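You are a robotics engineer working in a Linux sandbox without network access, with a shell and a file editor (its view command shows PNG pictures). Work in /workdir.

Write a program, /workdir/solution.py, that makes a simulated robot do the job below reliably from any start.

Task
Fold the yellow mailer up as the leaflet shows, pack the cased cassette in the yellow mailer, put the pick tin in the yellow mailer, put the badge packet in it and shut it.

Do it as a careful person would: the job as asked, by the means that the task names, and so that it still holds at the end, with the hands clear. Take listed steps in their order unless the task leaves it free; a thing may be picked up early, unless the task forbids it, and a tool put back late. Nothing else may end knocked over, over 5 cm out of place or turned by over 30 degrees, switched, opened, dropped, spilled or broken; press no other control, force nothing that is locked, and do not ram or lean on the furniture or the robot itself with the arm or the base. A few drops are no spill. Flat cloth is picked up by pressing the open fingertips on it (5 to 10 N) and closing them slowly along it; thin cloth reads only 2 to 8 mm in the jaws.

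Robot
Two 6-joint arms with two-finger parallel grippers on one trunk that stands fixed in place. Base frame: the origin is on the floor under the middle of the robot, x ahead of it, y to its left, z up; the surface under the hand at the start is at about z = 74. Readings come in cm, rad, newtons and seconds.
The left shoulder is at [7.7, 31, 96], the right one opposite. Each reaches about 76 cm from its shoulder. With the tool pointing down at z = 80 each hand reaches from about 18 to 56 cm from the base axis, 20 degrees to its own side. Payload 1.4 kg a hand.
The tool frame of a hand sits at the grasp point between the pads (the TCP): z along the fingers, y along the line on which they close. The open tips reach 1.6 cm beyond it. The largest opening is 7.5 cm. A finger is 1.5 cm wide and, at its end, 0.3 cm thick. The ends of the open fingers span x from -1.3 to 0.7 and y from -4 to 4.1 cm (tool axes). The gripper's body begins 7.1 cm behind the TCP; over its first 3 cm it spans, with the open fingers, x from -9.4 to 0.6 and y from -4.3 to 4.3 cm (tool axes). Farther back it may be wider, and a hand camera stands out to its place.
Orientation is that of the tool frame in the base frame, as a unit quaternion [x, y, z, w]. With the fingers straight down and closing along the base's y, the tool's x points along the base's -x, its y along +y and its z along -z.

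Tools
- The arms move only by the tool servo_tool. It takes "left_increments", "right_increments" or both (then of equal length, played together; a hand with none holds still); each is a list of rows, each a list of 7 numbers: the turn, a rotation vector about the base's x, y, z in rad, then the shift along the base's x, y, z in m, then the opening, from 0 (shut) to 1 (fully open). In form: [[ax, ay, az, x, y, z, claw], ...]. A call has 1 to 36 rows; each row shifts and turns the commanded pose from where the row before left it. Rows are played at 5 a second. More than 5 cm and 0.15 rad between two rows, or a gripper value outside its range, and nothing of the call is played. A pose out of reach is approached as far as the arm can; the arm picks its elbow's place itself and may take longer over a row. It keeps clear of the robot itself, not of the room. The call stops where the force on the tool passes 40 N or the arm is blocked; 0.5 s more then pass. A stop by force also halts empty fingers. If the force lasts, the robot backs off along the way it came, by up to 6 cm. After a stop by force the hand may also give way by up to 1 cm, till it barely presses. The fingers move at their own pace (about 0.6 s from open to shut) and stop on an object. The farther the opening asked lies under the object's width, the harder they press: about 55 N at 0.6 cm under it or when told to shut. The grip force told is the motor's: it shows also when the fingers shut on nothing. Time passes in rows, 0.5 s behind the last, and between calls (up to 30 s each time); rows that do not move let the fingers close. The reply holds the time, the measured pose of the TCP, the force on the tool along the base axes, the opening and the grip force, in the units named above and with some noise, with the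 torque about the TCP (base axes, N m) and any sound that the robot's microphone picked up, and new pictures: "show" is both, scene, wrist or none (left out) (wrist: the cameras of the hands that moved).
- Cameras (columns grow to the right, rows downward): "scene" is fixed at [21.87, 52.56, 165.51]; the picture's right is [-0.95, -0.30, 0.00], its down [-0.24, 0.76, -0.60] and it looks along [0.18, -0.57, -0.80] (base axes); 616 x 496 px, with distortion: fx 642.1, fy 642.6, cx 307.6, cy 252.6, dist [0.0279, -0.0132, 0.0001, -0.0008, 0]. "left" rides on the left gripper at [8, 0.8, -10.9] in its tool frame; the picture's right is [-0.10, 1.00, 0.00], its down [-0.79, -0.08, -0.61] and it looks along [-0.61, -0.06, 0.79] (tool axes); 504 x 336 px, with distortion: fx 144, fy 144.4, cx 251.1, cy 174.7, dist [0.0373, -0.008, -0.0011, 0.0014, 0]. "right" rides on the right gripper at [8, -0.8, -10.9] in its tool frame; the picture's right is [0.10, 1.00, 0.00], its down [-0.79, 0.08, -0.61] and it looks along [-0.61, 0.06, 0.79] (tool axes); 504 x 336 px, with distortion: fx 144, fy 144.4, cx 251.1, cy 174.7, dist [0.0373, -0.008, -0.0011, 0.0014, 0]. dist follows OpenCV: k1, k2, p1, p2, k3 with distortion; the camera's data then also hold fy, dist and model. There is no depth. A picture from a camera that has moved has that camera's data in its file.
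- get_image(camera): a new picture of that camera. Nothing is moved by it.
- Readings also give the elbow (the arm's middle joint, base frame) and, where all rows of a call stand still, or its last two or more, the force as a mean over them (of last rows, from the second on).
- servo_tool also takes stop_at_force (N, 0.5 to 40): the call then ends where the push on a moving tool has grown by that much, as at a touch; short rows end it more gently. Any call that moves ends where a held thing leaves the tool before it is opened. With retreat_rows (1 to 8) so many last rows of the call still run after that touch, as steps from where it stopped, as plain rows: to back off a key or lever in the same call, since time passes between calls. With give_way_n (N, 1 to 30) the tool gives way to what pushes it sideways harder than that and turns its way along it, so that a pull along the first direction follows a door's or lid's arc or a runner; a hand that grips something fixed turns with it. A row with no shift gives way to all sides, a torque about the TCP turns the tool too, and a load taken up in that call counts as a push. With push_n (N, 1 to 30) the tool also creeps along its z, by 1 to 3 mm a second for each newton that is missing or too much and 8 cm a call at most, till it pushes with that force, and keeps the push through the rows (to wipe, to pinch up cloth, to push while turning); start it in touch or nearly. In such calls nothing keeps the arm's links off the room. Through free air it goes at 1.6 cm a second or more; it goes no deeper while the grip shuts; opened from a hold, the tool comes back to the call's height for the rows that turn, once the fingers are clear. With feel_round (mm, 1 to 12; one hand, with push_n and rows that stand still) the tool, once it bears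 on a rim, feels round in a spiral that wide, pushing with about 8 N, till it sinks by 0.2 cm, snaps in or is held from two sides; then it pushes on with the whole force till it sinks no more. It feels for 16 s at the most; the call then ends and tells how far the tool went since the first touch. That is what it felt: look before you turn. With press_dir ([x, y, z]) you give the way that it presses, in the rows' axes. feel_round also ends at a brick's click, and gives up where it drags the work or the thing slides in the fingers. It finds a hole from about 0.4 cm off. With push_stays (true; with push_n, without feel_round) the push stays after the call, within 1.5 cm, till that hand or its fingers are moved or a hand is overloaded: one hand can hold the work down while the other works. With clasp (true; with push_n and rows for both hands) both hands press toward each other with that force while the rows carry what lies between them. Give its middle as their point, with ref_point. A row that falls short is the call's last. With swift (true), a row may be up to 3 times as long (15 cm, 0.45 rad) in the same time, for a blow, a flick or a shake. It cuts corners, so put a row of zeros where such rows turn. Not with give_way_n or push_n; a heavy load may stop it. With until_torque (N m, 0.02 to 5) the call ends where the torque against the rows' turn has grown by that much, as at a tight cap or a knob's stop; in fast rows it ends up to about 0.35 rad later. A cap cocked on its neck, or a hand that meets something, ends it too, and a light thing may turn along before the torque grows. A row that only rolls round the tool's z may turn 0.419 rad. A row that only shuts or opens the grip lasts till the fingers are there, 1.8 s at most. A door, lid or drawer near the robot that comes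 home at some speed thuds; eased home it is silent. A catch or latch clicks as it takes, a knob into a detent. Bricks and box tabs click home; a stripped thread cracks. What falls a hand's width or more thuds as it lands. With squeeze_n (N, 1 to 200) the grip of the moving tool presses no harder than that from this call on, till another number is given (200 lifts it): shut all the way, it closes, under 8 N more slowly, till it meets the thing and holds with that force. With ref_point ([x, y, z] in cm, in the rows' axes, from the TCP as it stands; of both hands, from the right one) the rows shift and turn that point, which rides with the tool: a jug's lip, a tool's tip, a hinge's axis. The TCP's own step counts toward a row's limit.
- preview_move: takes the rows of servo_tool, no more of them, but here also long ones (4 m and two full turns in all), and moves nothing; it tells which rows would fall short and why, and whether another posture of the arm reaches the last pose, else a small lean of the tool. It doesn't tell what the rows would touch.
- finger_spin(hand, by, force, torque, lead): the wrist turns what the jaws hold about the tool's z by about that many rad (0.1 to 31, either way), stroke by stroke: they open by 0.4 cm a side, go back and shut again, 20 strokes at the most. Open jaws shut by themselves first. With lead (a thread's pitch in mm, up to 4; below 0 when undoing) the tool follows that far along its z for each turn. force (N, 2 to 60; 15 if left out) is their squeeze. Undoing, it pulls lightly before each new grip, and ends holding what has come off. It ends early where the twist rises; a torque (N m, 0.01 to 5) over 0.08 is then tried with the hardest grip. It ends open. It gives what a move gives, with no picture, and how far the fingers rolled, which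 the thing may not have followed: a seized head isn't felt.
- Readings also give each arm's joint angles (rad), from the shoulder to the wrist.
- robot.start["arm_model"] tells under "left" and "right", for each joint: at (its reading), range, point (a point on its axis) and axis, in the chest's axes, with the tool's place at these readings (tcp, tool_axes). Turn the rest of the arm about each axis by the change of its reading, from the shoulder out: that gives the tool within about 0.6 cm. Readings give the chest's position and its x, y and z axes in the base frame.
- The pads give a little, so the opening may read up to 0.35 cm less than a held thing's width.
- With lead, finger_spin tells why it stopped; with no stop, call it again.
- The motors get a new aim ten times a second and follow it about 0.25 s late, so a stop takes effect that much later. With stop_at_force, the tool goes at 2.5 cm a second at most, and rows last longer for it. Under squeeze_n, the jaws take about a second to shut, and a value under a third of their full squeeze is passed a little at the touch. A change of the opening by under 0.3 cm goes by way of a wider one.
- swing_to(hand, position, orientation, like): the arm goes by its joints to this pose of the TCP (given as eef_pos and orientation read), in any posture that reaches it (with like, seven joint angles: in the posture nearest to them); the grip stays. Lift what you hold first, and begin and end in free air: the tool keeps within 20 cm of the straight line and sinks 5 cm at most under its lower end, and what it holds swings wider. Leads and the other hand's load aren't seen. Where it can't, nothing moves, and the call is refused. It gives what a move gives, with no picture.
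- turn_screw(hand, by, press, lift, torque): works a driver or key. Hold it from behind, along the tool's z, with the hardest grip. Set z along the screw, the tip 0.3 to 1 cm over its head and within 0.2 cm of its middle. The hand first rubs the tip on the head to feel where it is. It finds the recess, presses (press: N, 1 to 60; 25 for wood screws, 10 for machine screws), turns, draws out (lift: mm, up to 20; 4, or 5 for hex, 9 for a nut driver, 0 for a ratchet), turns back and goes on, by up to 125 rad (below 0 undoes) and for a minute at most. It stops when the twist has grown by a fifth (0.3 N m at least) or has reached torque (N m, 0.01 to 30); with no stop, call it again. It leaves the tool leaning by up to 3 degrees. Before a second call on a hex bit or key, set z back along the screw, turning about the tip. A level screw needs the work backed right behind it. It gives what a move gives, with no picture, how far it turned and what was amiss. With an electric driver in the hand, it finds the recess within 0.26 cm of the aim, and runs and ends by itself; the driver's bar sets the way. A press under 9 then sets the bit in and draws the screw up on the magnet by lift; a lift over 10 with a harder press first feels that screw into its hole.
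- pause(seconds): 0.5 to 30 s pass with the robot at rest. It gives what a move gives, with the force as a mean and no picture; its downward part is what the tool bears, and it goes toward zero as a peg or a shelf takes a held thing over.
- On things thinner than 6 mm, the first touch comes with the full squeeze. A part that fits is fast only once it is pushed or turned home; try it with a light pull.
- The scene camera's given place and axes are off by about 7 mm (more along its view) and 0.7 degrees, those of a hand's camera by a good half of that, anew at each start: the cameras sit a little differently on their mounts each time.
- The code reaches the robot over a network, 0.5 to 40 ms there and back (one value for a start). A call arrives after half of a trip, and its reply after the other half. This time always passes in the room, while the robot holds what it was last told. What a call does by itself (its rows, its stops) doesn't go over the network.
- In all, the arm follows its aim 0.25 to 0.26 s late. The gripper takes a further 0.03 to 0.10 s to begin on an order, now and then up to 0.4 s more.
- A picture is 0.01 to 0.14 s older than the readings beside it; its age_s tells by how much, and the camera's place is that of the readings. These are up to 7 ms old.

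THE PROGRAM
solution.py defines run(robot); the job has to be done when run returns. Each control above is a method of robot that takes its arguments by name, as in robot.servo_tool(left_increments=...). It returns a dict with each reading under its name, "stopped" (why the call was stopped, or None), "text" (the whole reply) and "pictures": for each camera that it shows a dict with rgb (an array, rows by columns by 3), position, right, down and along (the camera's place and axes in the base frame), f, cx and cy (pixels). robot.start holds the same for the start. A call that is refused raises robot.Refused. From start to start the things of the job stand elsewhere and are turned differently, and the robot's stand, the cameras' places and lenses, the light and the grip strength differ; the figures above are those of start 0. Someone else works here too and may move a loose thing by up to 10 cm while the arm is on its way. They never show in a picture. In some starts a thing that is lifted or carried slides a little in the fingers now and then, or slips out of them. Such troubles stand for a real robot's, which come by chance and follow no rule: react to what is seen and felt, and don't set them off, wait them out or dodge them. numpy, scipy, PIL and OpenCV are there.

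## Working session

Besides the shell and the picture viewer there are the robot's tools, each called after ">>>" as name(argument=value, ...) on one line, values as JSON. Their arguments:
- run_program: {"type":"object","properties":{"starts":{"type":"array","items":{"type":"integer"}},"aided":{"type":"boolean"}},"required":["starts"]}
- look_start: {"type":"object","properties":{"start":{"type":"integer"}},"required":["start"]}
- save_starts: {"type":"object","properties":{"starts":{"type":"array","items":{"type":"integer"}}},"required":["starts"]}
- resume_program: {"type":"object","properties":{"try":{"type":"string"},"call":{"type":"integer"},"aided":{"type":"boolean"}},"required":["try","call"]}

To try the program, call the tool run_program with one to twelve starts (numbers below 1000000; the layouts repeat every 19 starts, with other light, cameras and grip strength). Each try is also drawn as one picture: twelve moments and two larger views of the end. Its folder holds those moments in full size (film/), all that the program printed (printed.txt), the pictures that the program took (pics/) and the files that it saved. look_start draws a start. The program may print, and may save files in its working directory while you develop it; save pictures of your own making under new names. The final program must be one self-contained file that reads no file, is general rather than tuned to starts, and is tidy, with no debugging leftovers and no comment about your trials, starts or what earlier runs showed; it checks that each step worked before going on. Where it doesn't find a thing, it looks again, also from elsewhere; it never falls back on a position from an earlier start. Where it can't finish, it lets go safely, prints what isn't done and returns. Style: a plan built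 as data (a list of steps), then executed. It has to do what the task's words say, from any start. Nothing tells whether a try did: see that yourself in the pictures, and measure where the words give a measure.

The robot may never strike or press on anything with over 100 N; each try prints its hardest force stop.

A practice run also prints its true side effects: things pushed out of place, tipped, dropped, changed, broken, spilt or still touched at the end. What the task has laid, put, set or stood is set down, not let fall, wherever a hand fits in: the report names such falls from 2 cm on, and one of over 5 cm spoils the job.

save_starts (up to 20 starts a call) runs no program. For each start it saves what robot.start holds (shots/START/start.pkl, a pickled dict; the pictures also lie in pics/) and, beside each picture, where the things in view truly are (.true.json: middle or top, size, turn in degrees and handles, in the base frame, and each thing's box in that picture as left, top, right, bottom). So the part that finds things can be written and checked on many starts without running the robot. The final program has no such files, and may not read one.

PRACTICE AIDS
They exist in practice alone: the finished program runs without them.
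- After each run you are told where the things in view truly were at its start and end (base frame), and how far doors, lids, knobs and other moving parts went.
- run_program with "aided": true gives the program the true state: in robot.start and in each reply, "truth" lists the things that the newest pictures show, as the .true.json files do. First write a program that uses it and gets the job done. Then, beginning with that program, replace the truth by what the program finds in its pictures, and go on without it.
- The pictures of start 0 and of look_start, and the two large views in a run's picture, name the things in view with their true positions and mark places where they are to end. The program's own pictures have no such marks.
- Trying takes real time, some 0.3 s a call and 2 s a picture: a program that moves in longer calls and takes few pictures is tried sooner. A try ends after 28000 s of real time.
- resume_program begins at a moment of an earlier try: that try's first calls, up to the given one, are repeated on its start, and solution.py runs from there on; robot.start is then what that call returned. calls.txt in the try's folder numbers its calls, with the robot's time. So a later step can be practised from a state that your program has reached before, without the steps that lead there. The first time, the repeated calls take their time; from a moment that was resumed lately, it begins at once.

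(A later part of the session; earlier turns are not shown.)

>>> run_program(starts=[200,210,204,202,208,207], aided=true)

```text
start 200: the program ran to its end; ended at 389 s after 329 calls; force stops 0; side effects: mailer right side is still touched; mailer right inner is still touched; picture: runs/098_start200/film.png
truly, at the start (base frame, cm): yellow mailer middle [27.3, 4.9, 74.1], turned -65.0 degrees; cased cassette middle [43.7, -29.6, 77.4], turned -3.0 degrees; yellow mailer inside top [27.6, 5.1, 74.3], turned -65.0 degrees; pick tin middle [49.7, 34.9, 74.8], turned -50.0 degrees; badge packet middle [34.1, 32.8, 74.8], turned -130.0 degrees; yellow mailer left back ear middle [30.9, 19.5, 74.1], turned to 0.0 degrees (shut 90.0, open 0.0); yellow mailer right front ear middle [23.6, -9.6, 74.1], turned to -0.0 degrees (shut 90.0, open 0.0); yellow mailer right outer wall middle [32.7, -6.9, 74.1], turned to -0.0 degrees (shut 90.0, open 0.0); yellow mailer left lid wing middle [39.9, 22.8, 74.1], turned to 0.0 degrees (shut 90.0, open 0.0); yellow mailer right wall top middle [34.4, -10.5, 74.1], turned to 0.0 degrees (shut 90.0, open 0.0); yellow mailer front wall middle [18.6, 0.9, 74.1], turned to -0.0 degrees (shut 90.0, open 0.0); yellow mailer right inner wall middle [36.1, -14.0, 74.1], turned to 0.0 degrees (shut 90.0, open 0.0); yellow mailer left outer wall middle [21.8, 16.7, 74.1], turned to -0.0 degrees (shut 90.0, open 0.0); yellow mailer left wall top middle [20.2, 20.4, 74.1], turned to 0.0 degrees (shut 90.0, open 0.0); yellow mailer back wall middle [36.0, 9.0, 74.1], turned to -0.0 degrees (shut 90.0, open 0.0); yellow mailer right back ear middle [40.7, -1.7, 74.1], turned to 0.0 degrees (shut 90.0, open 0.0)
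truly, at the end (base frame, cm): yellow mailer middle [38.2, 2.7, 74.1], turned -91.0 degrees; cased cassette middle [48.6, -29.1, 77.4], turned 1.0 degrees; yellow mailer inside top [38.6, 2.7, 74.3], turned -91.0 degrees; pick tin middle [49.7, 34.9, 74.8], turned -50.0 degrees; badge packet middle [34.4, 34.2, 74.8], turned -179.0 degrees; yellow mailer right wall top middle [37.9, -14.3, 74.1], turned to -0.3 degrees (shut 90.0, open 0.0); yellow mailer right outer wall middle [37.9, -10.3, 74.1], turned to -0.0 degrees (shut 90.0, open 0.0); yellow mailer right inner wall middle [37.8, -18.2, 74.1], turned to 0.3 degrees (shut 90.0, open 0.0); yellow mailer right front ear middle [34.7, -6.2, 77.7], turned to 90.8 degrees (shut 90.0, open 0.0); yellow mailer left front ear middle [35.0, 11.7, 77.7], turned to 90.5 degrees (shut 90.0, open 0.0); yellow mailer right back ear middle [45.3, -6.4, 78.3], turned to 89.4 degrees (shut 90.0, open 0.0); yellow mailer left back ear middle [45.6, 11.6, 78.3], turned to 89.9 degrees (shut 90.0, open 0.0); yellow mailer front wall middle [32.2, 2.8, 77.8], turned to 88.3 degrees (shut 90.0, open 0.0); yellow mailer left outer wall middle [38.4, 15.7, 74.2], turned to 0.0 degrees (shut 90.0, open 0.0); yellow mailer left wall top middle [38.5, 19.7, 74.2], turned to -0.1 degrees (shut 90.0, open 0.0); yellow mailer back wall middle [47.1, 2.5, 76.2], turned to 34.8 degrees (shut 90.0, open 0.0)
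truly, parts that move: yellow mailer left back ear turns from 90 (shut) to 0 (open) degrees: 0 at the start, 0 to 172 on the way, 89.9 at the end; yellow mailer right front ear turns from 90 (shut) to 0 (open) degrees: -0 at the start, -27.9 to 165 on the way, 90.8 at the end; yellow mailer right outer wall turns from 90 (shut) to 0 (open) degrees: -0 at the start, -0.2 to 0.7 on the way, -0 at the end; yellow mailer left lid wing turns from 90 (shut) to 0 (open) degrees: 0 at the start, 0 to 0.1 on the way, 0.1 at the end; yellow mailer right wall top turns from 90 (shut) to 0 (open) degrees: 0 at the start, -0.3 to 0.3 on the way, -0.3 at the end; yellow mailer front wall turns from 90 (shut) to 0 (open) degrees: -0 at the start, -0 to 147.2 on the way, 88.3 at the end; yellow mailer right inner wall turns from 90 (shut) to 0 (open) degrees: 0 at the start, -0.1 to 0.3 on the way, 0.3 at the end; yellow mailer left outer wall turns from 90 (shut) to 0 (open) degrees: -0 at the start, -0.1 to 4 on the way, 0 at the end
Not yet done: square the blank up.
Not yet done: square the blank up.
Not yet done: square the blank up.
stopped before 15 t 388.9

start 210: the program ran to its end; ended at 332 s after 280 calls; force stops 2, the hardest at 40 N; side effects: mailer right inner is still touched; picture: runs/098_start210/film.png
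truly, at the start (base frame, cm): yellow mailer middle [42.7, 8.6, 74.1], turned -105.0 degrees; cased cassette middle [43.9, -31.1, 77.4], turned 5.0 degrees; yellow mailer inside top [43.1, 8.5, 74.3], turned -105.0 degrees; pick tin middle [57.3, 37.4, 74.8], turned 33.0 degrees; badge packet middle [36.1, 37.6, 74.8], turned -1.0 degrees; yellow mailer left front ear middle [36.6, 22.3, 74.1], turned to -0.0 degrees (shut 90.0, open 0.0); yellow mailer left outer wall middle [46.0, 21.2, 74.1], turned to -0.0 degrees (shut 90.0, open 0.0); yellow mailer left wall top middle [47.0, 25.1, 74.1], turned to 0.0 degrees (shut 90.0, open 0.0); yellow mailer front wall middle [33.5, 11.0, 74.1], turned to -0.0 degrees (shut 90.0, open 0.0); yellow mailer left inner wall middle [48.0, 28.9, 74.1], turned to 0.0 degrees (shut 90.0, open 0.0); yellow mailer right front ear middle [30.7, -0.3, 74.1], turned to -0.0 degrees (shut 90.0, open 0.0); yellow mailer right wall top middle [38.5, -7.8, 74.1], turned to 0.0 degrees (shut 90.0, open 0.0); yellow mailer right inner wall middle [37.5, -11.6, 74.1], turned to 0.0 degrees (shut 90.0, open 0.0); yellow mailer left back ear middle [54.8, 17.5, 74.1], turned to 0.0 degrees (shut 90.0, open 0.0); yellow mailer right outer wall middle [39.5, -3.9, 74.1], turned to -0.0 degrees (shut 90.0, open 0.0); purple plug middle [43.4, 46.1, 74.6], turned 0.0 degrees
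truly, at the end (base frame, cm): yellow mailer middle [40.6, -0.2, 74.2], turned -98.0 degrees; cased cassette middle [36.1, -30.5, 77.4], turned 0.0 degrees; yellow mailer inside top [41.0, -0.3, 74.3], turned -98.0 degrees; pick tin middle [57.3, 37.4, 74.8], turned 33.0 degrees; badge packet middle [36.1, 37.6, 74.8], turned -1.0 degrees; yellow mailer right wall top middle [38.2, -17.0, 74.1], turned to -0.5 degrees (shut 90.0, open 0.0); yellow mailer right outer wall middle [38.8, -13.1, 74.2], turned to 0.0 degrees (shut 90.0, open 0.0); yellow mailer right inner wall middle [37.6, -20.9, 74.1], turned to 0.5 degrees (shut 90.0, open 0.0); yellow mailer right front ear middle [35.8, -8.6, 77.9], turned to 89.8 degrees (shut 90.0, open 0.0); yellow mailer left front ear middle [38.3, 9.2, 77.9], turned to 90.6 degrees (shut 90.0, open 0.0); yellow mailer right back ear middle [46.4, -10.2, 78.4], turned to 89.2 degrees (shut 90.0, open 0.0); yellow mailer left back ear middle [49.0, 7.8, 78.4], turned to 88.3 degrees (shut 90.0, open 0.0); yellow mailer front wall middle [34.4, 0.7, 77.8], turned to 84.4 degrees (shut 90.0, open 0.0); yellow mailer left outer wall middle [42.4, 12.7, 74.2], turned to 0.0 degrees (shut 90.0, open 0.0); yellow mailer left wall top middle [43.0, 16.6, 74.2], turned to 0.1 degrees (shut 90.0, open 0.0); yellow mailer back wall middle [49.4, -1.5, 76.3], turned to 35.8 degrees (shut 90.0, open 0.0)
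truly, parts that move: yellow mailer left front ear turns from 90 (shut) to 0 (open) degrees: -0 at the start, -17.2 to 164.4 on the way, 90.6 at the end; yellow mailer left outer wall turns from 90 (shut) to 0 (open) degrees: -0 at the start, -0 to 3.3 on the way, 0 at the end; yellow mailer left wall top turns from 90 (shut) to 0 (open) degrees: 0 at the start, 0 to 0.2 on the way, 0.1 at the end; yellow mailer front wall turns from 90 (shut) to 0 (open) degrees: -0 at the start, -0 to 142.5 on the way, 84.4 at the end; yellow mailer left inner wall turns from 90 (shut) to 0 (open) degrees: 0 at the start, -0.2 to 0 on the way, -0.1 at the end; yellow mailer right front ear turns from 90 (shut) to 0 (open) degrees: -0 at the start, -17.2 to 164.2 on the way, 89.8 at the end; yellow mailer right wall top turns from 90 (shut) to 0 (open) degrees: 0 at the start, -0.5 to 0.3 on the way, -0.5 at the end; yellow mailer right inner wall turns from 90 (shut) to 0 (open) degrees: 0 at the start, -0.1 to 0.5 on the way, 0.5 at the end
Trouble (fold the right back ear): the arms stopped in row 6 (right hand): the force on the tool passed its limit at 40 N (the readings are from after the stop); the commanded pose is now the measured one.
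Not yet done: fold the right back ear.
Not yet done: raise the back wall halfway.
stopped before 15 t 331.5

start 204: the program ran to its end; ended at 395 s after 318 calls; force stops 1, the hardest at 40 N; side effects: none; picture: runs/098_start204/film.png
truly, at the start (base frame, cm): yellow mailer middle [44.2, -7.7, 74.1], turned -109.0 degrees; cased cassette middle [47.1, -42.4, 77.4], turned -21.0 degrees; yellow mailer inside top [44.6, -7.8, 74.3], turned -109.0 degrees; pick tin middle [69.8, 14.3, 74.8], turned 36.0 degrees; badge packet middle [51.2, 26.2, 74.8], turned 70.0 degrees; red plug middle [34.4, 42.1, 74.6], turned 0.0 degrees; yellow plug middle [37.4, 41.8, 74.6], turned 0.0 degrees; blue plug middle [40.4, 37.7, 74.6], turned 0.0 degrees; yellow mailer right front ear middle [31.5, -15.7, 74.1], turned to -0.0 degrees (shut 90.0, open 0.0); purple plug middle [43.4, 36.1, 74.6], turned 0.0 degrees; modular synthesiser middle [53.3, 56.5, 77.1], turned -90.0 degrees; yellow mailer right outer wall middle [40.0, -20.0, 74.1], turned to -0.0 degrees (shut 90.0, open 0.0); yellow mailer right wall top middle [38.7, -23.8, 74.1], turned to 0.0 degrees (shut 90.0, open 0.0); yellow mailer right inner wall middle [37.4, -27.5, 74.1], turned to 0.0 degrees (shut 90.0, open 0.0); yellow mailer front wall middle [35.2, -4.6, 74.1], turned to -0.0 degrees (shut 90.0, open 0.0); yellow mailer right back ear middle [49.3, -21.8, 74.1], turned to 0.0 degrees (shut 90.0, open 0.0)
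truly, at the end (base frame, cm): yellow mailer middle [40.4, -4.9, 74.2], turned -92.0 degrees; cased cassette middle [46.1, -43.7, 77.4], turned 1.0 degrees; yellow mailer inside top [40.8, -4.9, 74.3], turned -92.0 degrees; pick tin middle [60.9, 17.8, 74.8], turned 1.0 degrees; badge packet middle [51.6, 27.2, 74.8], turned -1.0 degrees; yellow mailer right front ear middle [36.5, -13.7, 77.9], turned to 89.9 degrees (shut 90.0, open 0.0); yellow mailer right inner wall middle [39.5, -25.8, 74.2], turned to 0.1 degrees (shut 90.0, open 0.0); yellow mailer right wall top middle [39.7, -21.9, 74.2], turned to -0.1 degrees (shut 90.0, open 0.0); yellow mailer left front ear middle [37.2, 4.2, 77.9], turned to 90.4 degrees (shut 90.0, open 0.0); yellow mailer left inner wall middle [41.2, 16.0, 74.2], turned to -0.1 degrees (shut 90.0, open 0.0); yellow mailer right outer wall middle [39.8, -17.9, 74.2], turned to 0.0 degrees (shut 90.0, open 0.0); yellow mailer left wall top middle [41.1, 12.1, 74.2], turned to 0.1 degrees (shut 90.0, open 0.0); yellow mailer left outer wall middle [40.9, 8.1, 74.2], turned to 0.0 degrees (shut 90.0, open 0.0); yellow mailer right back ear middle [47.3, -14.2, 78.3], turned to 89.4 degrees (shut 90.0, open 0.0); yellow mailer left back ear middle [48.0, 3.8, 78.3], turned to 89.5 degrees (shut 90.0, open 0.0); yellow mailer front wall middle [34.2, -4.6, 77.8], turned to 85.6 degrees (shut 90.0, open 0.0)
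truly, parts that move: yellow mailer right front ear turns from 90 (shut) to 0 (open) degrees: -0 at the start, -15.4 to 164 on the way, 89.9 at the end; yellow mailer right outer wall turns from 90 (shut) to 0 (open) degrees: -0 at the start, -0.3 to 1.1 on the way, 0 at the end; yellow mailer right wall top turns from 90 (shut) to 0 (open) degrees: 0 at the start, -0.1 to 0.2 on the way, -0.1 at the end; yellow mailer right inner wall turns from 90 (shut) to 0 (open) degrees: 0 at the start, 0 to 0.2 on the way, 0.1 at the end; yellow mailer front wall turns from 90 (shut) to 0 (open) degrees: -0 at the start, -0 to 142.6 on the way, 85.6 at the end; yellow mailer right back ear turns from 90 (shut) to 0 (open) degrees: 0 at the start, 0 to 172 on the way, 89.4 at the end; yellow mailer left front ear turns from 90 (shut) to 0 (open) degrees: -0 at the start, -15.4 to 165.5 on the way, 90.4 at the end; yellow mailer left outer wall turns from 90 (shut) to 0 (open) degrees: -0 at the start, -0.1 to 3.3 on the way, 0 at the end
Not yet done: square the blank up.
Trouble (fold the left front ear in): the left hand cannot reach [40.  5. 89.].
stopped before 15 t 394.8

start 202: the program ran to its end; ended at 322 s after 255 calls; force stops 0; side effects: mailer right inner is still touched; picture: runs/098_start202/film.png
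truly, at the start (base frame, cm): yellow mailer middle [34.1, -0.6, 74.1], turned -107.0 degrees; cased cassette middle [41.4, -32.4, 77.4], turned -41.0 degrees; yellow mailer inside top [34.5, -0.8, 74.3], turned -107.0 degrees; pick tin middle [59.6, 20.8, 74.8], turned 5.0 degrees; badge packet middle [48.0, 32.3, 74.8], turned 97.0 degrees; yellow plug middle [27.4, 51.8, 74.6], turned 0.0 degrees; yellow mailer right back ear middle [39.6, -14.6, 74.1], turned to 0.0 degrees (shut 90.0, open 0.0); blue plug middle [30.4, 47.7, 74.6], turned 0.0 degrees; red plug middle [24.4, 52.1, 74.6], turned 0.0 degrees; yellow mailer right outer wall middle [30.2, -13.1, 74.1], turned to -0.0 degrees (shut 90.0, open 0.0); yellow mailer right wall top middle [29.1, -16.9, 74.1], turned to 0.0 degrees (shut 90.0, open 0.0); purple plug middle [33.4, 46.1, 74.6], turned 0.0 degrees; yellow mailer right inner wall middle [27.9, -20.6, 74.1], turned to 0.0 degrees (shut 90.0, open 0.0); yellow mailer right lid wing middle [48.9, -16.7, 74.1], turned to 0.0 degrees (shut 90.0, open 0.0); modular synthesiser middle [43.3, 66.5, 77.1], turned -90.0 degrees; yellow mailer back wall middle [43.2, -3.5, 74.1], turned to -0.0 degrees (shut 90.0, open 0.0)
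truly, at the end (base frame, cm): yellow mailer middle [38.6, -4.4, 74.2], turned -92.0 degrees; cased cassette middle [53.9, -33.1, 77.4], turned -20.0 degrees; yellow mailer inside top [39.0, -4.5, 74.3], turned -92.0 degrees; pick tin middle [59.6, 20.8, 74.8], turned 5.0 degrees; badge packet middle [48.0, 32.3, 74.8], turned 97.0 degrees; yellow mailer right wall top middle [37.9, -21.4, 74.1], turned to -0.5 degrees (shut 90.0, open 0.0); yellow mailer right outer wall middle [38.1, -17.4, 74.2], turned to 0.0 degrees (shut 90.0, open 0.0); yellow mailer right inner wall middle [37.8, -25.3, 74.1], turned to 0.5 degrees (shut 90.0, open 0.0); yellow mailer right front ear middle [34.7, -13.3, 77.9], turned to 89.6 degrees (shut 90.0, open 0.0); yellow mailer left front ear middle [35.4, 4.7, 77.9], turned to 90.7 degrees (shut 90.0, open 0.0); yellow mailer right back ear middle [45.6, -13.8, 78.3], turned to 88.4 degrees (shut 90.0, open 0.0); yellow mailer left back ear middle [46.3, 4.3, 78.3], turned to 88.7 degrees (shut 90.0, open 0.0); yellow mailer left outer wall middle [39.1, 8.5, 74.2], turned to 0.4 degrees (shut 90.0, open 0.0); yellow mailer front wall middle [32.4, -4.2, 77.8], turned to 85.8 degrees (shut 90.0, open 0.0); yellow mailer left wall top middle [39.3, 12.5, 74.2], turned to -0.1 degrees (shut 90.0, open 0.0); yellow mailer left inner wall middle [39.4, 16.5, 74.2], turned to 0.1 degrees (shut 90.0, open 0.0)
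truly, parts that move: yellow mailer right back ear turns from 90 (shut) to 0 (open) degrees: 0 at the start, 0 to 172 on the way, 88.4 at the end; yellow mailer right outer wall turns from 90 (shut) to 0 (open) degrees: -0 at the start, -1.6 to 1.1 on the way, 0 at the end; yellow mailer right wall top turns from 90 (shut) to 0 (open) degrees: 0 at the start, -0.5 to 0.9 on the way, -0.5 at the end; yellow mailer right inner wall turns from 90 (shut) to 0 (open) degrees: 0 at the start, 0 to 0.5 on the way, 0.5 at the end; yellow mailer right lid wing turns from 90 (shut) to 0 (open) degrees: 0 at the start, 0 to 0.1 on the way, 0 at the end; yellow mailer back wall turns from 90 (shut) to 0 (open) degrees: -0 at the start, -0 to 92.3 on the way, 33.7 at the end; yellow mailer left outer wall turns from 90 (shut) to 0 (open) degrees: -0 at the start, -0.3 to 3.4 on the way, 0.4 at the end; yellow mailer left wall top turns from 90 (shut) to 0 (open) degrees: 0 at the start, -0.1 to 0.3 on the way, -0.1 at the end
stopped before 15 t 322.0

start 208: the program ran to its end; ended at 316 s after 256 calls; force stops 1, the hardest at 40 N; side effects: mailer right side is still touched; mailer right inner is still touched; picture: runs/098_start208/film.png
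truly, at the start (base frame, cm): yellow mailer middle [24.7, -12.9, 74.1], turned -79.0 degrees; cased cassette middle [50.4, -41.9, 77.4], turned -1.0 degrees; yellow mailer inside top [25.1, -12.8, 74.3], turned -79.0 degrees; pick tin middle [38.3, 17.5, 74.8], turned 12.0 degrees; badge packet middle [51.2, 7.6, 74.8], turned -22.0 degrees; yellow mailer right back ear middle [36.2, -22.5, 74.1], turned to 0.0 degrees (shut 90.0, open 0.0); yellow mailer left wall top middle [21.5, 3.8, 74.1], turned to 0.0 degrees (shut 90.0, open 0.0); yellow mailer left back ear middle [31.8, 0.3, 74.1], turned to 0.0 degrees (shut 90.0, open 0.0); yellow mailer left outer wall middle [22.3, -0.1, 74.1], turned to -0.0 degrees (shut 90.0, open 0.0); yellow mailer left inner wall middle [20.8, 7.7, 74.1], turned to 0.0 degrees (shut 90.0, open 0.0); yellow mailer right outer wall middle [27.2, -25.6, 74.1], turned to -0.0 degrees (shut 90.0, open 0.0); yellow mailer back wall middle [34.1, -11.1, 74.1], turned to -0.0 degrees (shut 90.0, open 0.0); yellow mailer right wall top middle [27.9, -29.5, 74.1], turned to 0.0 degrees (shut 90.0, open 0.0); yellow mailer right lid wing middle [45.4, -20.0, 74.1], turned to 0.0 degrees (shut 90.0, open 0.0); yellow mailer right inner wall middle [28.7, -33.4, 74.1], turned to 0.0 degrees (shut 90.0, open 0.0); yellow mailer left lid wing middle [41.3, 1.4, 74.1], turned to 0.0 degrees (shut 90.0, open 0.0)
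truly, at the end (base frame, cm): yellow mailer middle [39.2, -4.3, 74.1], turned -93.0 degrees; cased cassette middle [50.4, -41.9, 77.4], turned -1.0 degrees; yellow mailer inside top [39.6, -4.3, 74.3], turned -93.0 degrees; pick tin middle [52.0, 27.1, 74.8], turned -39.0 degrees; badge packet middle [56.3, 17.3, 74.8], turned -20.0 degrees; yellow mailer right wall top middle [38.1, -21.2, 74.1], turned to 0.0 degrees (shut 90.0, open 0.0); yellow mailer right outer wall middle [38.4, -17.3, 74.1], turned to -0.0 degrees (shut 90.0, open 0.0); yellow mailer right inner wall middle [37.9, -25.2, 74.1], turned to 0.0 degrees (shut 90.0, open 0.0); yellow mailer right front ear middle [34.9, -13.0, 78.0], turned to 89.8 degrees (shut 90.0, open 0.0); yellow mailer left front ear middle [36.0, 4.9, 78.0], turned to 90.4 degrees (shut 90.0, open 0.0); yellow mailer right back ear middle [45.9, -13.7, 78.3], turned to 89.5 degrees (shut 90.0, open 0.0); yellow mailer left back ear middle [46.9, 4.3, 78.3], turned to 88.3 degrees (shut 90.0, open 0.0); yellow mailer front wall middle [32.8, -3.9, 77.7], turned to 83.3 degrees (shut 90.0, open 0.0); yellow mailer left outer wall middle [39.9, 8.7, 74.2], turned to 0.0 degrees (shut 90.0, open 0.0); yellow mailer left wall top middle [40.2, 12.7, 74.2], turned to -0.3 degrees (shut 90.0, open 0.0); yellow mailer back wall middle [48.0, -4.8, 76.3], turned to 35.1 degrees (shut 90.0, open 0.0)
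truly, parts that move: yellow mailer right back ear turns from 90 (shut) to 0 (open) degrees: 0 at the start, 0 to 172 on the way, 89.5 at the end; yellow mailer left wall top turns from 90 (shut) to 0 (open) degrees: 0 at the start, -0.4 to 0.3 on the way, -0.3 at the end; yellow mailer left back ear turns from 90 (shut) to 0 (open) degrees: 0 at the start, 0 to 172 on the way, 88.3 at the end; yellow mailer left outer wall turns from 90 (shut) to 0 (open) degrees: -0 at the start, -0.6 to 4.6 on the way, 0 at the end; yellow mailer left inner wall turns from 90 (shut) to 0 (open) degrees: 0 at the start, 0 to 0.4 on the way, 0.3 at the end; yellow mailer right outer wall turns from 90 (shut) to 0 (open) degrees: -0 at the start, -0.3 to 0.9 on the way, -0 at the end; yellow mailer back wall turns from 90 (shut) to 0 (open) degrees: -0 at the start, -0 to 92.3 on the way, 35.1 at the end; yellow mailer right wall top turns from 90 (shut) to 0 (open) degrees: 0 at the start, 0 to 0.9 on the way, 0 at the end
stopped before 15 t 316.4

start 207: the program ran to its end; ended at 335 s after 259 calls; force stops 0; side effects: mailer right side is still touched; mailer right inner is still touched; picture: runs/098_start207/film.png
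truly, at the start (base frame, cm): yellow mailer middle [27.9, -7.2, 74.1], turned -107.0 degrees; cased cassette middle [32.8, -40.0, 77.4], turned 11.0 degrees; yellow mailer inside top [28.2, -7.3, 74.3], turned -107.0 degrees; pick tin middle [20.7, 12.5, 74.8], turned 18.0 degrees; badge packet middle [33.2, 25.3, 74.8], turned -42.0 degrees; yellow mailer left wall top middle [32.8, 9.1, 74.1], turned to 0.0 degrees (shut 90.0, open 0.0); yellow mailer left outer wall middle [31.6, 5.3, 74.1], turned to -0.0 degrees (shut 90.0, open 0.0); yellow mailer left inner wall middle [33.9, 12.8, 74.1], turned to 0.0 degrees (shut 90.0, open 0.0); yellow mailer left front ear middle [22.2, 6.7, 74.1], turned to -0.0 degrees (shut 90.0, open 0.0); yellow mailer left back ear middle [40.2, 1.2, 74.1], turned to 0.0 degrees (shut 90.0, open 0.0); yellow mailer right back ear middle [33.5, -21.0, 74.1], turned to 0.0 degrees (shut 90.0, open 0.0); yellow mailer right outer wall middle [24.1, -19.6, 74.1], turned to -0.0 degrees (shut 90.0, open 0.0); yellow mailer back wall middle [37.0, -9.9, 74.1], turned to -0.0 degrees (shut 90.0, open 0.0); yellow mailer front wall middle [18.7, -4.4, 74.1], turned to -0.0 degrees (shut 90.0, open 0.0); yellow mailer right wall top middle [23.0, -23.4, 74.1], turned to 0.0 degrees (shut 90.0, open 0.0); yellow mailer left lid wing middle [49.1, -2.2, 74.1], turned to 0.0 degrees (shut 90.0, open 0.0)
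truly, at the end (base frame, cm): yellow mailer middle [37.4, -0.6, 74.1], turned -91.0 degrees; cased cassette middle [32.8, -40.0, 77.4], turned 11.0 degrees; yellow mailer inside top [37.8, -0.6, 74.3], turned -91.0 degrees; pick tin middle [55.6, 20.1, 74.8], turned 76.0 degrees; badge packet middle [50.9, 31.4, 74.8], turned -40.0 degrees; yellow mailer right wall top middle [37.0, -17.6, 74.1], turned to -0.1 degrees (shut 90.0, open 0.0); yellow mailer right outer wall middle [37.1, -13.6, 74.1], turned to -0.0 degrees (shut 90.0, open 0.0); yellow mailer right inner wall middle [36.9, -21.5, 74.1], turned to 0.1 degrees (shut 90.0, open 0.0); yellow mailer right front ear middle [33.7, -9.5, 77.8], turned to 90.0 degrees (shut 90.0, open 0.0); yellow mailer left front ear middle [34.1, 8.4, 77.8], turned to 91.0 degrees (shut 90.0, open 0.0); yellow mailer right back ear middle [44.6, -9.8, 78.3], turned to 89.6 degrees (shut 90.0, open 0.0); yellow mailer left back ear middle [45.0, 8.3, 78.3], turned to 89.2 degrees (shut 90.0, open 0.0); yellow mailer left outer wall middle [37.7, 12.4, 74.2], turned to 0.0 degrees (shut 90.0, open 0.0); yellow mailer front wall middle [31.3, -0.4, 77.8], turned to 86.5 degrees (shut 90.0, open 0.0); yellow mailer left wall top middle [37.8, 16.4, 74.2], turned to -0.2 degrees (shut 90.0, open 0.0); yellow mailer back wall middle [46.4, -0.8, 76.2], turned to 33.5 degrees (shut 90.0, open 0.0)
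truly, parts that move: yellow mailer left wall top turns from 90 (shut) to 0 (open) degrees: 0 at the start, -0.2 to 0.3 on the way, -0.2 at the end; yellow mailer left outer wall turns from 90 (shut) to 0 (open) degrees: -0 at the start, -0.5 to 3.5 on the way, 0 at the end; yellow mailer left inner wall turns from 90 (shut) to 0 (open) degrees: 0 at the start, -0.1 to 0.3 on the way, 0.2 at the end; yellow mailer left front ear turns from 90 (shut) to 0 (open) degrees: -0 at the start, -21.7 to 163.6 on the way, 91 at the end; yellow mailer left back ear turns from 90 (shut) to 0 (open) degrees: 0 at the start, 0 to 172 on the way, 89.2 at the end; yellow mailer right back ear turns from 90 (shut) to 0 (open) degrees: 0 at the start, 0 to 172 on the way, 89.6 at the end; yellow mailer right outer wall turns from 90 (shut) to 0 (open) degrees: -0 at the start, -0.1 to 0.7 on the way, -0 at the end; yellow mailer back wall turns from 90 (shut) to 0 (open) degrees: -0 at the start, -0.1 to 92.3 on the way, 33.5 at the end
stopped before 15 t 334.5
```

```bash
cd /workdir && for s in 210 204 208; do echo "== $s"; grep -n "STOP\|stopped in\|Trouble" runs/098_start$s/log.txt | cut -c1-260; done; cat lg.sh; sed -n 1,140p dev/x_dev.py
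```

```text
== 210
76:100 t101 fold_back_ea:1579 R[13.3 10.3 2.1] lag[-1.5 -0.7 -0.7] F[1 -1 -1] w3.75 STOP stopped in row 6 (right hand): the force on the tool passed its li
79:# Trouble (fold the right back ear): the arms stopped in row 6 (right hand): the force on the tool passed its limit at 40 N (the readings are from after the stop); the commanded pose is now the measured one.
190:237 t266 bend_front_w:1730>wait:292 | lfe=-5 fw=123 rfe=-5 STOP stopped (right hand): the force on the tool passed its limit at 40
== 204
219:270 t324 bend_front_w:1730>wait:292 | rfe=-6 fw=127 lfe=-6 STOP stopped (right hand): the force on the tool passed its limit at 40
252:# Trouble (fold the left front ear in): the left hand cannot reach [40.  5. 89.].
== 208
172:213 t252 bend_front_w:1730>wait:292 | rfe=-4 lfe=-4 fw=126 STOP stopped (right hand): the force on the tool passed its limit at 40
#!/bin/bash
# lg.sh RUN START FROM [TO]: the log of steps FROM..TO
awk -v a=$3 -v b=${4:-$3} '/^== /{on=($2>=a && $2<=b)} on' /workdir/runs/$1*_start$2/log.txt | sed -E 's/ w0\.0[0-9]//g; s/lag/d/g; s/\. / /g; s/\.\]/]/g; s/ +/ /g; s/\[ /[/g; s/ \]/]/g; s/-0([] ])/0\1/g; s/^([0-9]+) t[0-9]+ [a-z_]+:/\1 /; s/>[a-z_]+:/>/'
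import pickle, base64, sys, time, traceback
np.set_printoptions(precision=1, suppress=True, linewidth=200)
LOG = open('log.txt', 'w')
def log(*a):
    print(*a, file=LOG); LOG.flush()
def short(n):
    return ''.join(w[0] for w in n.split()) if ' ' in n else n
def plain(v):
    if isinstance(v, np.ndarray): return ('nd', v.tolist())
    if isinstance(v, dict): return {k: plain(x) for k, x in v.items()}
    if isinstance(v, np.generic): return v.item()
    if isinstance(v, (list, tuple)): return type(v)(plain(x) for x in v)
    return v
def unplain(v):
    if isinstance(v, tuple) and len(v) == 2 and v[0] == 'nd': return np.array(v[1])
    if isinstance(v, dict): return {k: unplain(x) for k, x in v.items()}
    if isinstance(v, (list, tuple)): return type(v)(unplain(x) for x in v)
    return v
class Spy:
    def __init__(s, robot):
        s.real, s.start, s.Refused, s.calls, s.pics, s.job = robot, robot.start, robot.Refused, 0, 0, None
        s.truth, s.shown, s.t, s.lastpics, s.looks = {}, {}, 0, {}, []
        s.take(robot.start)
    def take(s, r):
        for t in r.get('truth') or []: s.truth[t['name']] = t
        s.t = r.get('time_s', s.t)
    def angles(s):
        return {k[14:].replace(' flap', ''): t['now'] for k, t in s.truth.items() if 'now' in t and k.startswith('yellow')}
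    def pose(s):
        m = s.truth.get('yellow mailer')
        return m and np.array([*m['centre'], m['yaw'], m['tilt']])
    def where(s):
        names = [f for f in traceback.extract_stack()[:-2] if f.name not in ('play', 'move', 'go', 'grip', 'pinch', 'both', 'carry_out', 'run', 'dev_run', '<module>', '<listcomp>', 'moved', 'servo_tool', 'pause') and f.filename == log.__code__.co_filename]
        return '>'.join(f'{f.name[:12]}:{f.lineno}' for f in names[-2:])
    def moved(s, r, sides):
        s.calls += 1; s.take(r); out = f'{s.calls} t{s.t:.0f} {s.where()}'
        job = s.job
        for h in sides:
            job.hands.reading = r
            tip = carry(invert(job.mailer.pose) @ job.hands.pose(h), [0, 0, 1.6])
            lag = invert(job.mailer.pose)[:3, :3] @ gap(job.hands.read_pose(h), job.hands.command[h])[:3]
            out += f" {h[0].upper()}{tip} lag{lag} F{(invert(job.mailer.pose)[:3,:3]@r[h+'_force']).round().astype(int)} w{r[h+'_gripper_width']:.2f}" + (f" g{r[h+'_grasp_force']:.0f}" if r[h+'_gripper_width']>0.5 and r[h+'_grasp_force']>1 else '')
        for h in SIDES:
            if h not in sides and np.linalg.norm(r[h + '_force']) > 12: out += f" ({h[0]}F{(invert(job.mailer.pose)[:3,:3]@r[h+'_force']).round().astype(int)})"
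        out = ' '.join(out.split()).replace('[ ', '[')
        A = s.angles()
        ch = {k: v for k, v in A.items() if abs(v - s.shown.get(k, 0)) > 3}; s.shown.update(ch)
        if ch: out += ' | ' + ' '.join(f'{short(k)}={v:.0f}' for k, v in ch.items())
        p = s.pose()
        if p is not None and (abs(p - s.shown.get('M', 0)) > [0.4, 0.4, 0.4, 2, 3]).any(): s.shown['M'] = p; out += f' M{p}'
        for n in ('cased cassette', 'pick tin', 'badge packet'):
            t = s.truth.get(n)
            if t:
                p = np.array([*t['centre'], t['yaw'], t['tilt']])
                if (abs(p - s.shown.get(n, 0)) > [0.6, 0.6, 0.6, 5, 5]).any(): s.shown[n] = p; out += f' {n.split()[1]}{p}'
        for line in r['text'].splitlines():
            if 'heard' in line or 'reach' in line: out += ' !' + line.strip().replace('approached as far as the arm can: ','')[:90]
        if r['stopped']: out += ' STOP ' + str(r['stopped'])[:66]
        log(out)
        return r
    def servo_tool(s, **k):
        return s.moved(s.real.servo_tool(**k), [h for h in SIDES if h + '_increments' in k])
    def swing_to(s, **k):
        return s.moved(s.real.swing_to(**k), [k['hand']])
    def preview_move(s, **k):
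        r = s.real.preview_move(**k); s.calls += 1; log('   preview', r['text'][:110]); return r
    def pause(s, **k):
        return s.moved(s.real.pause(**k), [])
    def get_image(s, camera):
        r = s.real.get_image(camera=camera); s.calls += 1; s.pics += 1; s.take(r)
        s.lastpics[camera] = s.pics
        return r
def snapshot(job):
    spy = job.robot
    part = lambda o, *skip: {k: v for k, v in vars(o).items() if k not in skip}
    room = job.room and {**part(job.room), 'free': np.packbits(job.room.free).tobytes()}
    return plain(dict(call=spy.calls, truth=spy.truth, start={k: spy.start[k] for k in ('arm_model', 'chest position')},
                hands=part(job.hands, 'robot', 'arm', 'reading'), mailer=part(job.mailer, 'hands', 'outline'),
                items={n: part(i) for n, i in job.items.items()}, room=room, job=part(job, 'robot', 'hands', 'mailer', 'items', 'room')))
def restore(job, st):
    vars(job.hands).update(st['hands']); vars(job.mailer).update(st['mailer']); vars(job).update(st['job'])
    job.mailer.locked.add('base')
    for n, i in job.items.items(): vars(i).update(st['items'][n])
    if st['room']:
        job.room = Room.__new__(Room); vars(job.room).update(st['room'])
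        job.room.free = np.unpackbits(np.frombuffer(st['room']['free'], np.uint8)).reshape(Room.SHAPE) > 0
    for h in SIDES: job.hands.arm[h].error = job.mailer.errors[job.mailer.columns(h)]
_track = Mailer.track
def track(self, views, doubt, ranges):
    spy = self.hands.robot
    rec = dict(pics=dict(spy.lastpics), doubt=doubt, ranges=dict(ranges), call=spy.calls, truth=dict(spy.truth),
               reading={k: v for k, v in self.hands.reading.items() if k.startswith(('left', 'right'))},
               mailer={k: v for k, v in vars(self).items() if k not in ('hands', 'outline')})
    rec = plain(rec); rec['mailer']['locked'] = set(self.locked); t0 = time.process_time()
    ok = _track(self, views, doubt, ranges)
    spy.looks.append(rec); pickle.dump(spy.looks, open('looks.pkl', 'wb'), 2)
    f, c = self.support(views); A = spy.angles(); p = spy.pose()
    est = np.array([*self.pose[:3, 3], bearing(self.pose)])
    out = f'   LOOK{len(spy.looks)-1} pics..{spy.pics} {"ok" if ok else "FAILED"} {f/max(c,1):.2f}/{c} {time.process_time()-t0:.1f}s M{est}'
    if p is not None: out += f' err{np.r_[est[:2]-p[:2], wrap(est[3]-p[3])]}'
    out += ' ' + ' '.join(f'{short(k)}={v:.0f}' + (f'({A[k]:.0f})' if k in A else '') for k, v in self.folds.items() if k in ranges or abs(v - A.get(k, v)) > 6)
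    log(out)
    return ok
Mailer.track = track
_search, _fit = Item.search, Item.fit
DEPTH = [0]
def item_note(self, kind, match, pose):
    spy = SPY[0]; t = spy.truth.get(self.name)
    est = np.array([*pose[:3, 3], bearing(pose)]) if pose is not None else None
    log(f'   {kind} {self.name} pics..{spy.pics} {match:.2f} {est} size{self.size}' + (f" err{np.r_[est[:3]-t['centre'], wrap(est[3]-t['yaw'],180)]}" if t and pose is not None else ''))
def isearch(self, *a, **k):
    DEPTH[0] += 1; m = _search(self, *a, **k); DEPTH[0] -= 1; item_note(self, 'SEARCH', m, self.pose); return m
def ifit(self, *a, **k):
    r = _fit(self, *a, **k)
    if not DEPTH[0]: item_note(self, 'FIT', *r)
    return r
Item.search, Item.fit = isearch, ifit
SPY = []
_print = print
def print(*a, **k):
    _print(*a, **k)
    if 'file' not in k: log('#', *a)
def run(robot):
    st = STATE and unplain(pickle.loads(base64.b64decode(STATE)))
    spy = Spy(robot); SPY.append(spy)
    if st:
        spy.start.update(st['start']); spy.calls = st['call']; spy.truth = {**st['truth'], **spy.truth}
        spy.shown = spy.angles()
    job = spy.job = Job(spy); states = {}
    if st: restore(job, st)
    for index, step in enumerate(PLAN):
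        if st and index < st['index']: continue
        states[index] = {**snapshot(job), 'index': index}; pickle.dump(states, open('states.pkl', 'wb'), 2)
        if index >= STOP: print('stopped before', index, 't', spy.t); return
        log(f'== {index} {step.title} call {spy.calls} t {spy.t:.0f}')
        try: ok = carry_out(job, step)
        except Exception:
            print(traceback.format_exc()[-900:]); return
        if not ok: print('FAILED at', index, step.title, 't', spy.t); return
    print('ALL DONE t', spy.t)
```

```bash
cd /workdir && cat dev/b_move.py; sed -n '/^def square_up/,/^def is_square/p' dev/g_items.py; sed -n '/^def is_square/,/^$/p' dev/g_items.py
```

```text
# ---------------------------------------------------------------- moving

class Trouble(Exception):
    """A step did not work out."""


class Hands:
    """Both arms: their commanded poses, their readings, and moves given as true poses."""

    CORNERS = np.array([*product((-9.4, 0.6), (-4.3, 4.3), (-7.1, -10)), *product((6.7, 9.3), (-2, 2), (-9.6, -12.2)),
                        *product((-7.4, -1.4), (-3, 3), [-20])])

    def __init__(self, robot):
        self.robot = robot
        self.reading = robot.start
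        chest = np.array(robot.start["chest position"])
        self.arm = {side: Kinematics(robot.start["arm_model"][side], chest) for side in SIDES}
        self.command = {side: self.read_pose(side) for side in SIDES}
        self.aim = dict(self.command)
        self.opening = {side: JAWS for side in SIDES}
        self.clicks = 0

    def listen(self, reply):
        """Counts the clicks that a reply tells of, and hands it on."""
        self.clicks += sum(line.count("click") for line in reply["text"].splitlines() if "heard" in line)
        return reply

    def read_pose(self, side):
        rotation = Rotation.from_quat(self.reading[side + "_orientation"]).as_matrix()
        return frame(self.reading[side + "_eef_pos"], rotation)

    def pose(self, side):
        return self.arm[side].actual(self.read_pose(side))

    def force(self, side):
        return np.array(self.reading[side + "_force"])

    def width(self, side):
        return self.reading[side + "_gripper_width"]

    def reaches(self, side, *poses):
        """Whether the arm gets to all these poses with the hand clear of the table and of the robot's shelf."""
        for pose in poses:
            x, y, z = carry(pose, self.CORNERS).T
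            if z.min() < TABLE + 0.8 or np.any((x < 17.5) & (abs(y) < 48) & (z < 88)):
                return False
            arm = self.arm[side]
            if arm.solve(pose)[1] < 0 or arm.solve(arm.command_for(pose))[1] < 0.05:
                return False
        return True

    @staticmethod
    def row(start, end, opening):
        step = gap(start, end)
        return [*map(float, np.r_[step[3:], step[:3] / 100, np.clip(opening / JAWS, 0, 1)])]

    def play(self, rows, **options):
        """Sends each hand's rows of (command pose, opening); returns why and in which row the arms stopped early."""
        for first in range(0, len(next(iter(rows.values()))), 36):
            increments = {}
            for side in rows:
                increments[side + "_increments"] = []
                for pose, opening in rows[side][first:first + 36]:
                    increments[side + "_increments"].append(self.row(self.command[side], pose, opening))
                    self.command[side], self.opening[side] = pose, opening
            self.reading = self.listen(self.robot.servo_tool(**increments, **options))
            stopped = self.reading["stopped"]
            if stopped:
                number = re.search(r"row (\d+)", stopped)
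                row = first + (int(number[1]) - 1 if number else 0)
                self.opening.update({side: path[min(row, len(path) - 1)][1] for side, path in rows.items()})
                self.take_up()
                return stopped, row
            short = {side: np.linalg.norm(gap(self.read_pose(side), self.command[side]) * (1, 1, 1, 12, 12, 12))
                     for side in rows if f"{side} hand out of reach" in self.reading["text"]}
            if short:
                self.take_up(*short)
                if max(short.values()) > 3:
                    return f"fell short with the {max(short, key=short.get)} hand", first
        return None, None

    def gets_along(self, paths):
        """Whether the robot would take the hands along paths, as given to move, without the arms meeting."""
        rows = {}
        for side, path in paths.items():
            commands = [self.command[side], *[self.arm[side].command_for(pose) for pose, _ in path]]
            rows[side + "_increments"] = [self.row(a, b, self.opening[side]) for a, b in zip(commands, commands[1:])]
        return "fall short" not in self.robot.preview_move(**rows)["text"]

    def reset(self, side):
        """Makes the robot's commanded pose the one noted here, which a stop may have parted."""
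        position, orientation = self.command[side][:3, 3], Rotation.from_matrix(self.command[side][:3, :3]).as_quat()
        with suppress(self.robot.Refused):
            self.reading = self.listen(self.robot.swing_to(
                hand=side, position=position.tolist(), orientation=orientation.tolist(),
                like=list(self.reading[side + "_joint angles"])))

    def take_up(self, *sides):
        """After a stop: commands the hands to stay where they are."""
        for side in sides or SIDES:
            self.command[side] = self.read_pose(side)
            self.reset(side)

    def wait(self, seconds):
        """Lets time pass. A stop takes the pressure off both hands, so they then press again."""
        self.reading = self.listen(self.robot.pause(seconds=seconds))
        if self.reading["stopped"]:
            self.take_up()
            self.move({side: [(self.aim[side], self.opening[side])] for side in SIDES}, step=0.7)

    def move(self, paths, step=4.0, rest=0, resumes=3, exact=True, **options):
        """Moves hands together along straight legs through their lists of (true pose, opening).
        A move that need not be exact may cut across what is out of reach."""
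        rows, aims, legs = {side: [] for side in paths}, dict(self.aim), []
        for leg in range(max(len(path) for path in paths.values())):
            goals = {side: path[min(leg, len(path) - 1)] for side, path in paths.items()}
            starts = {side: rows[side][-1] if rows[side] else (self.command[side], self.opening[side])
                      for side in paths}
            ends = {side: self.arm[side].command_for(goals[side][0]) for side in paths}
            spans = [gap(starts[side][0], ends[side]) for side in paths]
            count = max(max(np.linalg.norm(s[:3]) / step, np.linalg.norm(s[3:]) / 0.13) for s in spans)
            count = max(1, int(np.ceil(count - 0.1)))
            legs += [leg] * count
            for side, (goal, opening) in goals.items():
                start, before = starts[side]
                rows[side] += [(blend(start, ends[side], share), before + share * (opening - before))
                               for share in np.arange(1, count + 1) / count]
                aims[side] = goal
        for side in rows:
            for pose, _ in rows[side]:
                if exact and self.arm[side].solve(pose)[1] < -0.05:
                    raise Trouble(f"the {side} hand cannot reach {pose[:3, 3].round()}")
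        self.aim = aims
        stopped, row = self.play({side: rows[side] + rows[side][-1:] * rest for side in rows}, **options)
        if stopped:
            # Card that snaps out from between open fingers ends a call, though nothing was meant to be held.
            snapped = "left the tool" in stopped and all(self.opening[side] for side in paths
                                                         if f"{side} hand" in stopped)
            if not (snapped and resumes):
                raise Trouble(f"the arms {stopped}")
            leg = legs[min(row, len(legs) - 1)]
            left = {side: paths.get(side, [])[leg:] or [(aims[side], self.opening[side])] for side in SIDES}
            self.aim = {side: self.pose(side) for side in SIDES}
            self.move(left, step, rest, resumes - 1, exact, **options)
def square_up(job):
    """Slides the blank to its place under the fingertips of both hands. It slips, so they go farther than it has to."""
    job.look(2)
    if is_square(job):
        return
    place = flat_place(job, job.middle)
    ends = np.array([[-12, 0, 0], [12, 0, 0]])
    shares = np.linspace(0, min(1.6, 12 / abs(carry(job.towards(place), ends) - ends).max()), 8)

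    def path_for(x, y, lean):
        rotation = job.towards(place)[:3, :3] @ attitude(90, lean, 90 + np.sign(x) * 30)
        return [put(carry(job.towards(place, share), (x, y, 0)), rotation) for share in shares]

    spots = {}
    for side, sign in SIDES.items():
        choices = [(sign * x, y, lean)
                   for lean in (0, 15, 30) for x, y in ((12, 0), (10, 6), (16, 0), (10, -5), (9, 12))]
        spots[side] = job.easiest(side, choices,
                                  lambda spot: [raised(pose, z) for pose in path_for(*spot) for z in (0, 12)])
    job.move({side: [(raised(path_for(*spots[side])[0], 12), 0)] for side in SIDES})
    job.look(2)
    job.move({side: [(raised(path_for(*spots[side])[0], 2), 0)] for side in SIDES})
    job.move({side: [(raised(path_for(*spots[side])[0], -1.2), 0)] for side in SIDES}, step=1.0)
    job.drag({side: [raised(pose, -1.2) for pose in path_for(*spots[side])[1:]] for side in SIDES})
    job.mailer.pose = job.mailer.pose @ job.towards(place, shares[-1] / 1.6)
    job.stand_by()
    job.look(3)


def is_square(job):
def is_square(job):
    """Whether the blank lies well enough; the more tries it has taken, the less is asked."""
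    offset, slack = gap(job.mailer.pose, flat_place(job, job.middle)), 1 + 0.15 * max(0, job.attempt - 2)
    return np.hypot(*offset[:2]) < 2.5 * slack and abs(np.degrees(offset[5])) < 6 * slack
```

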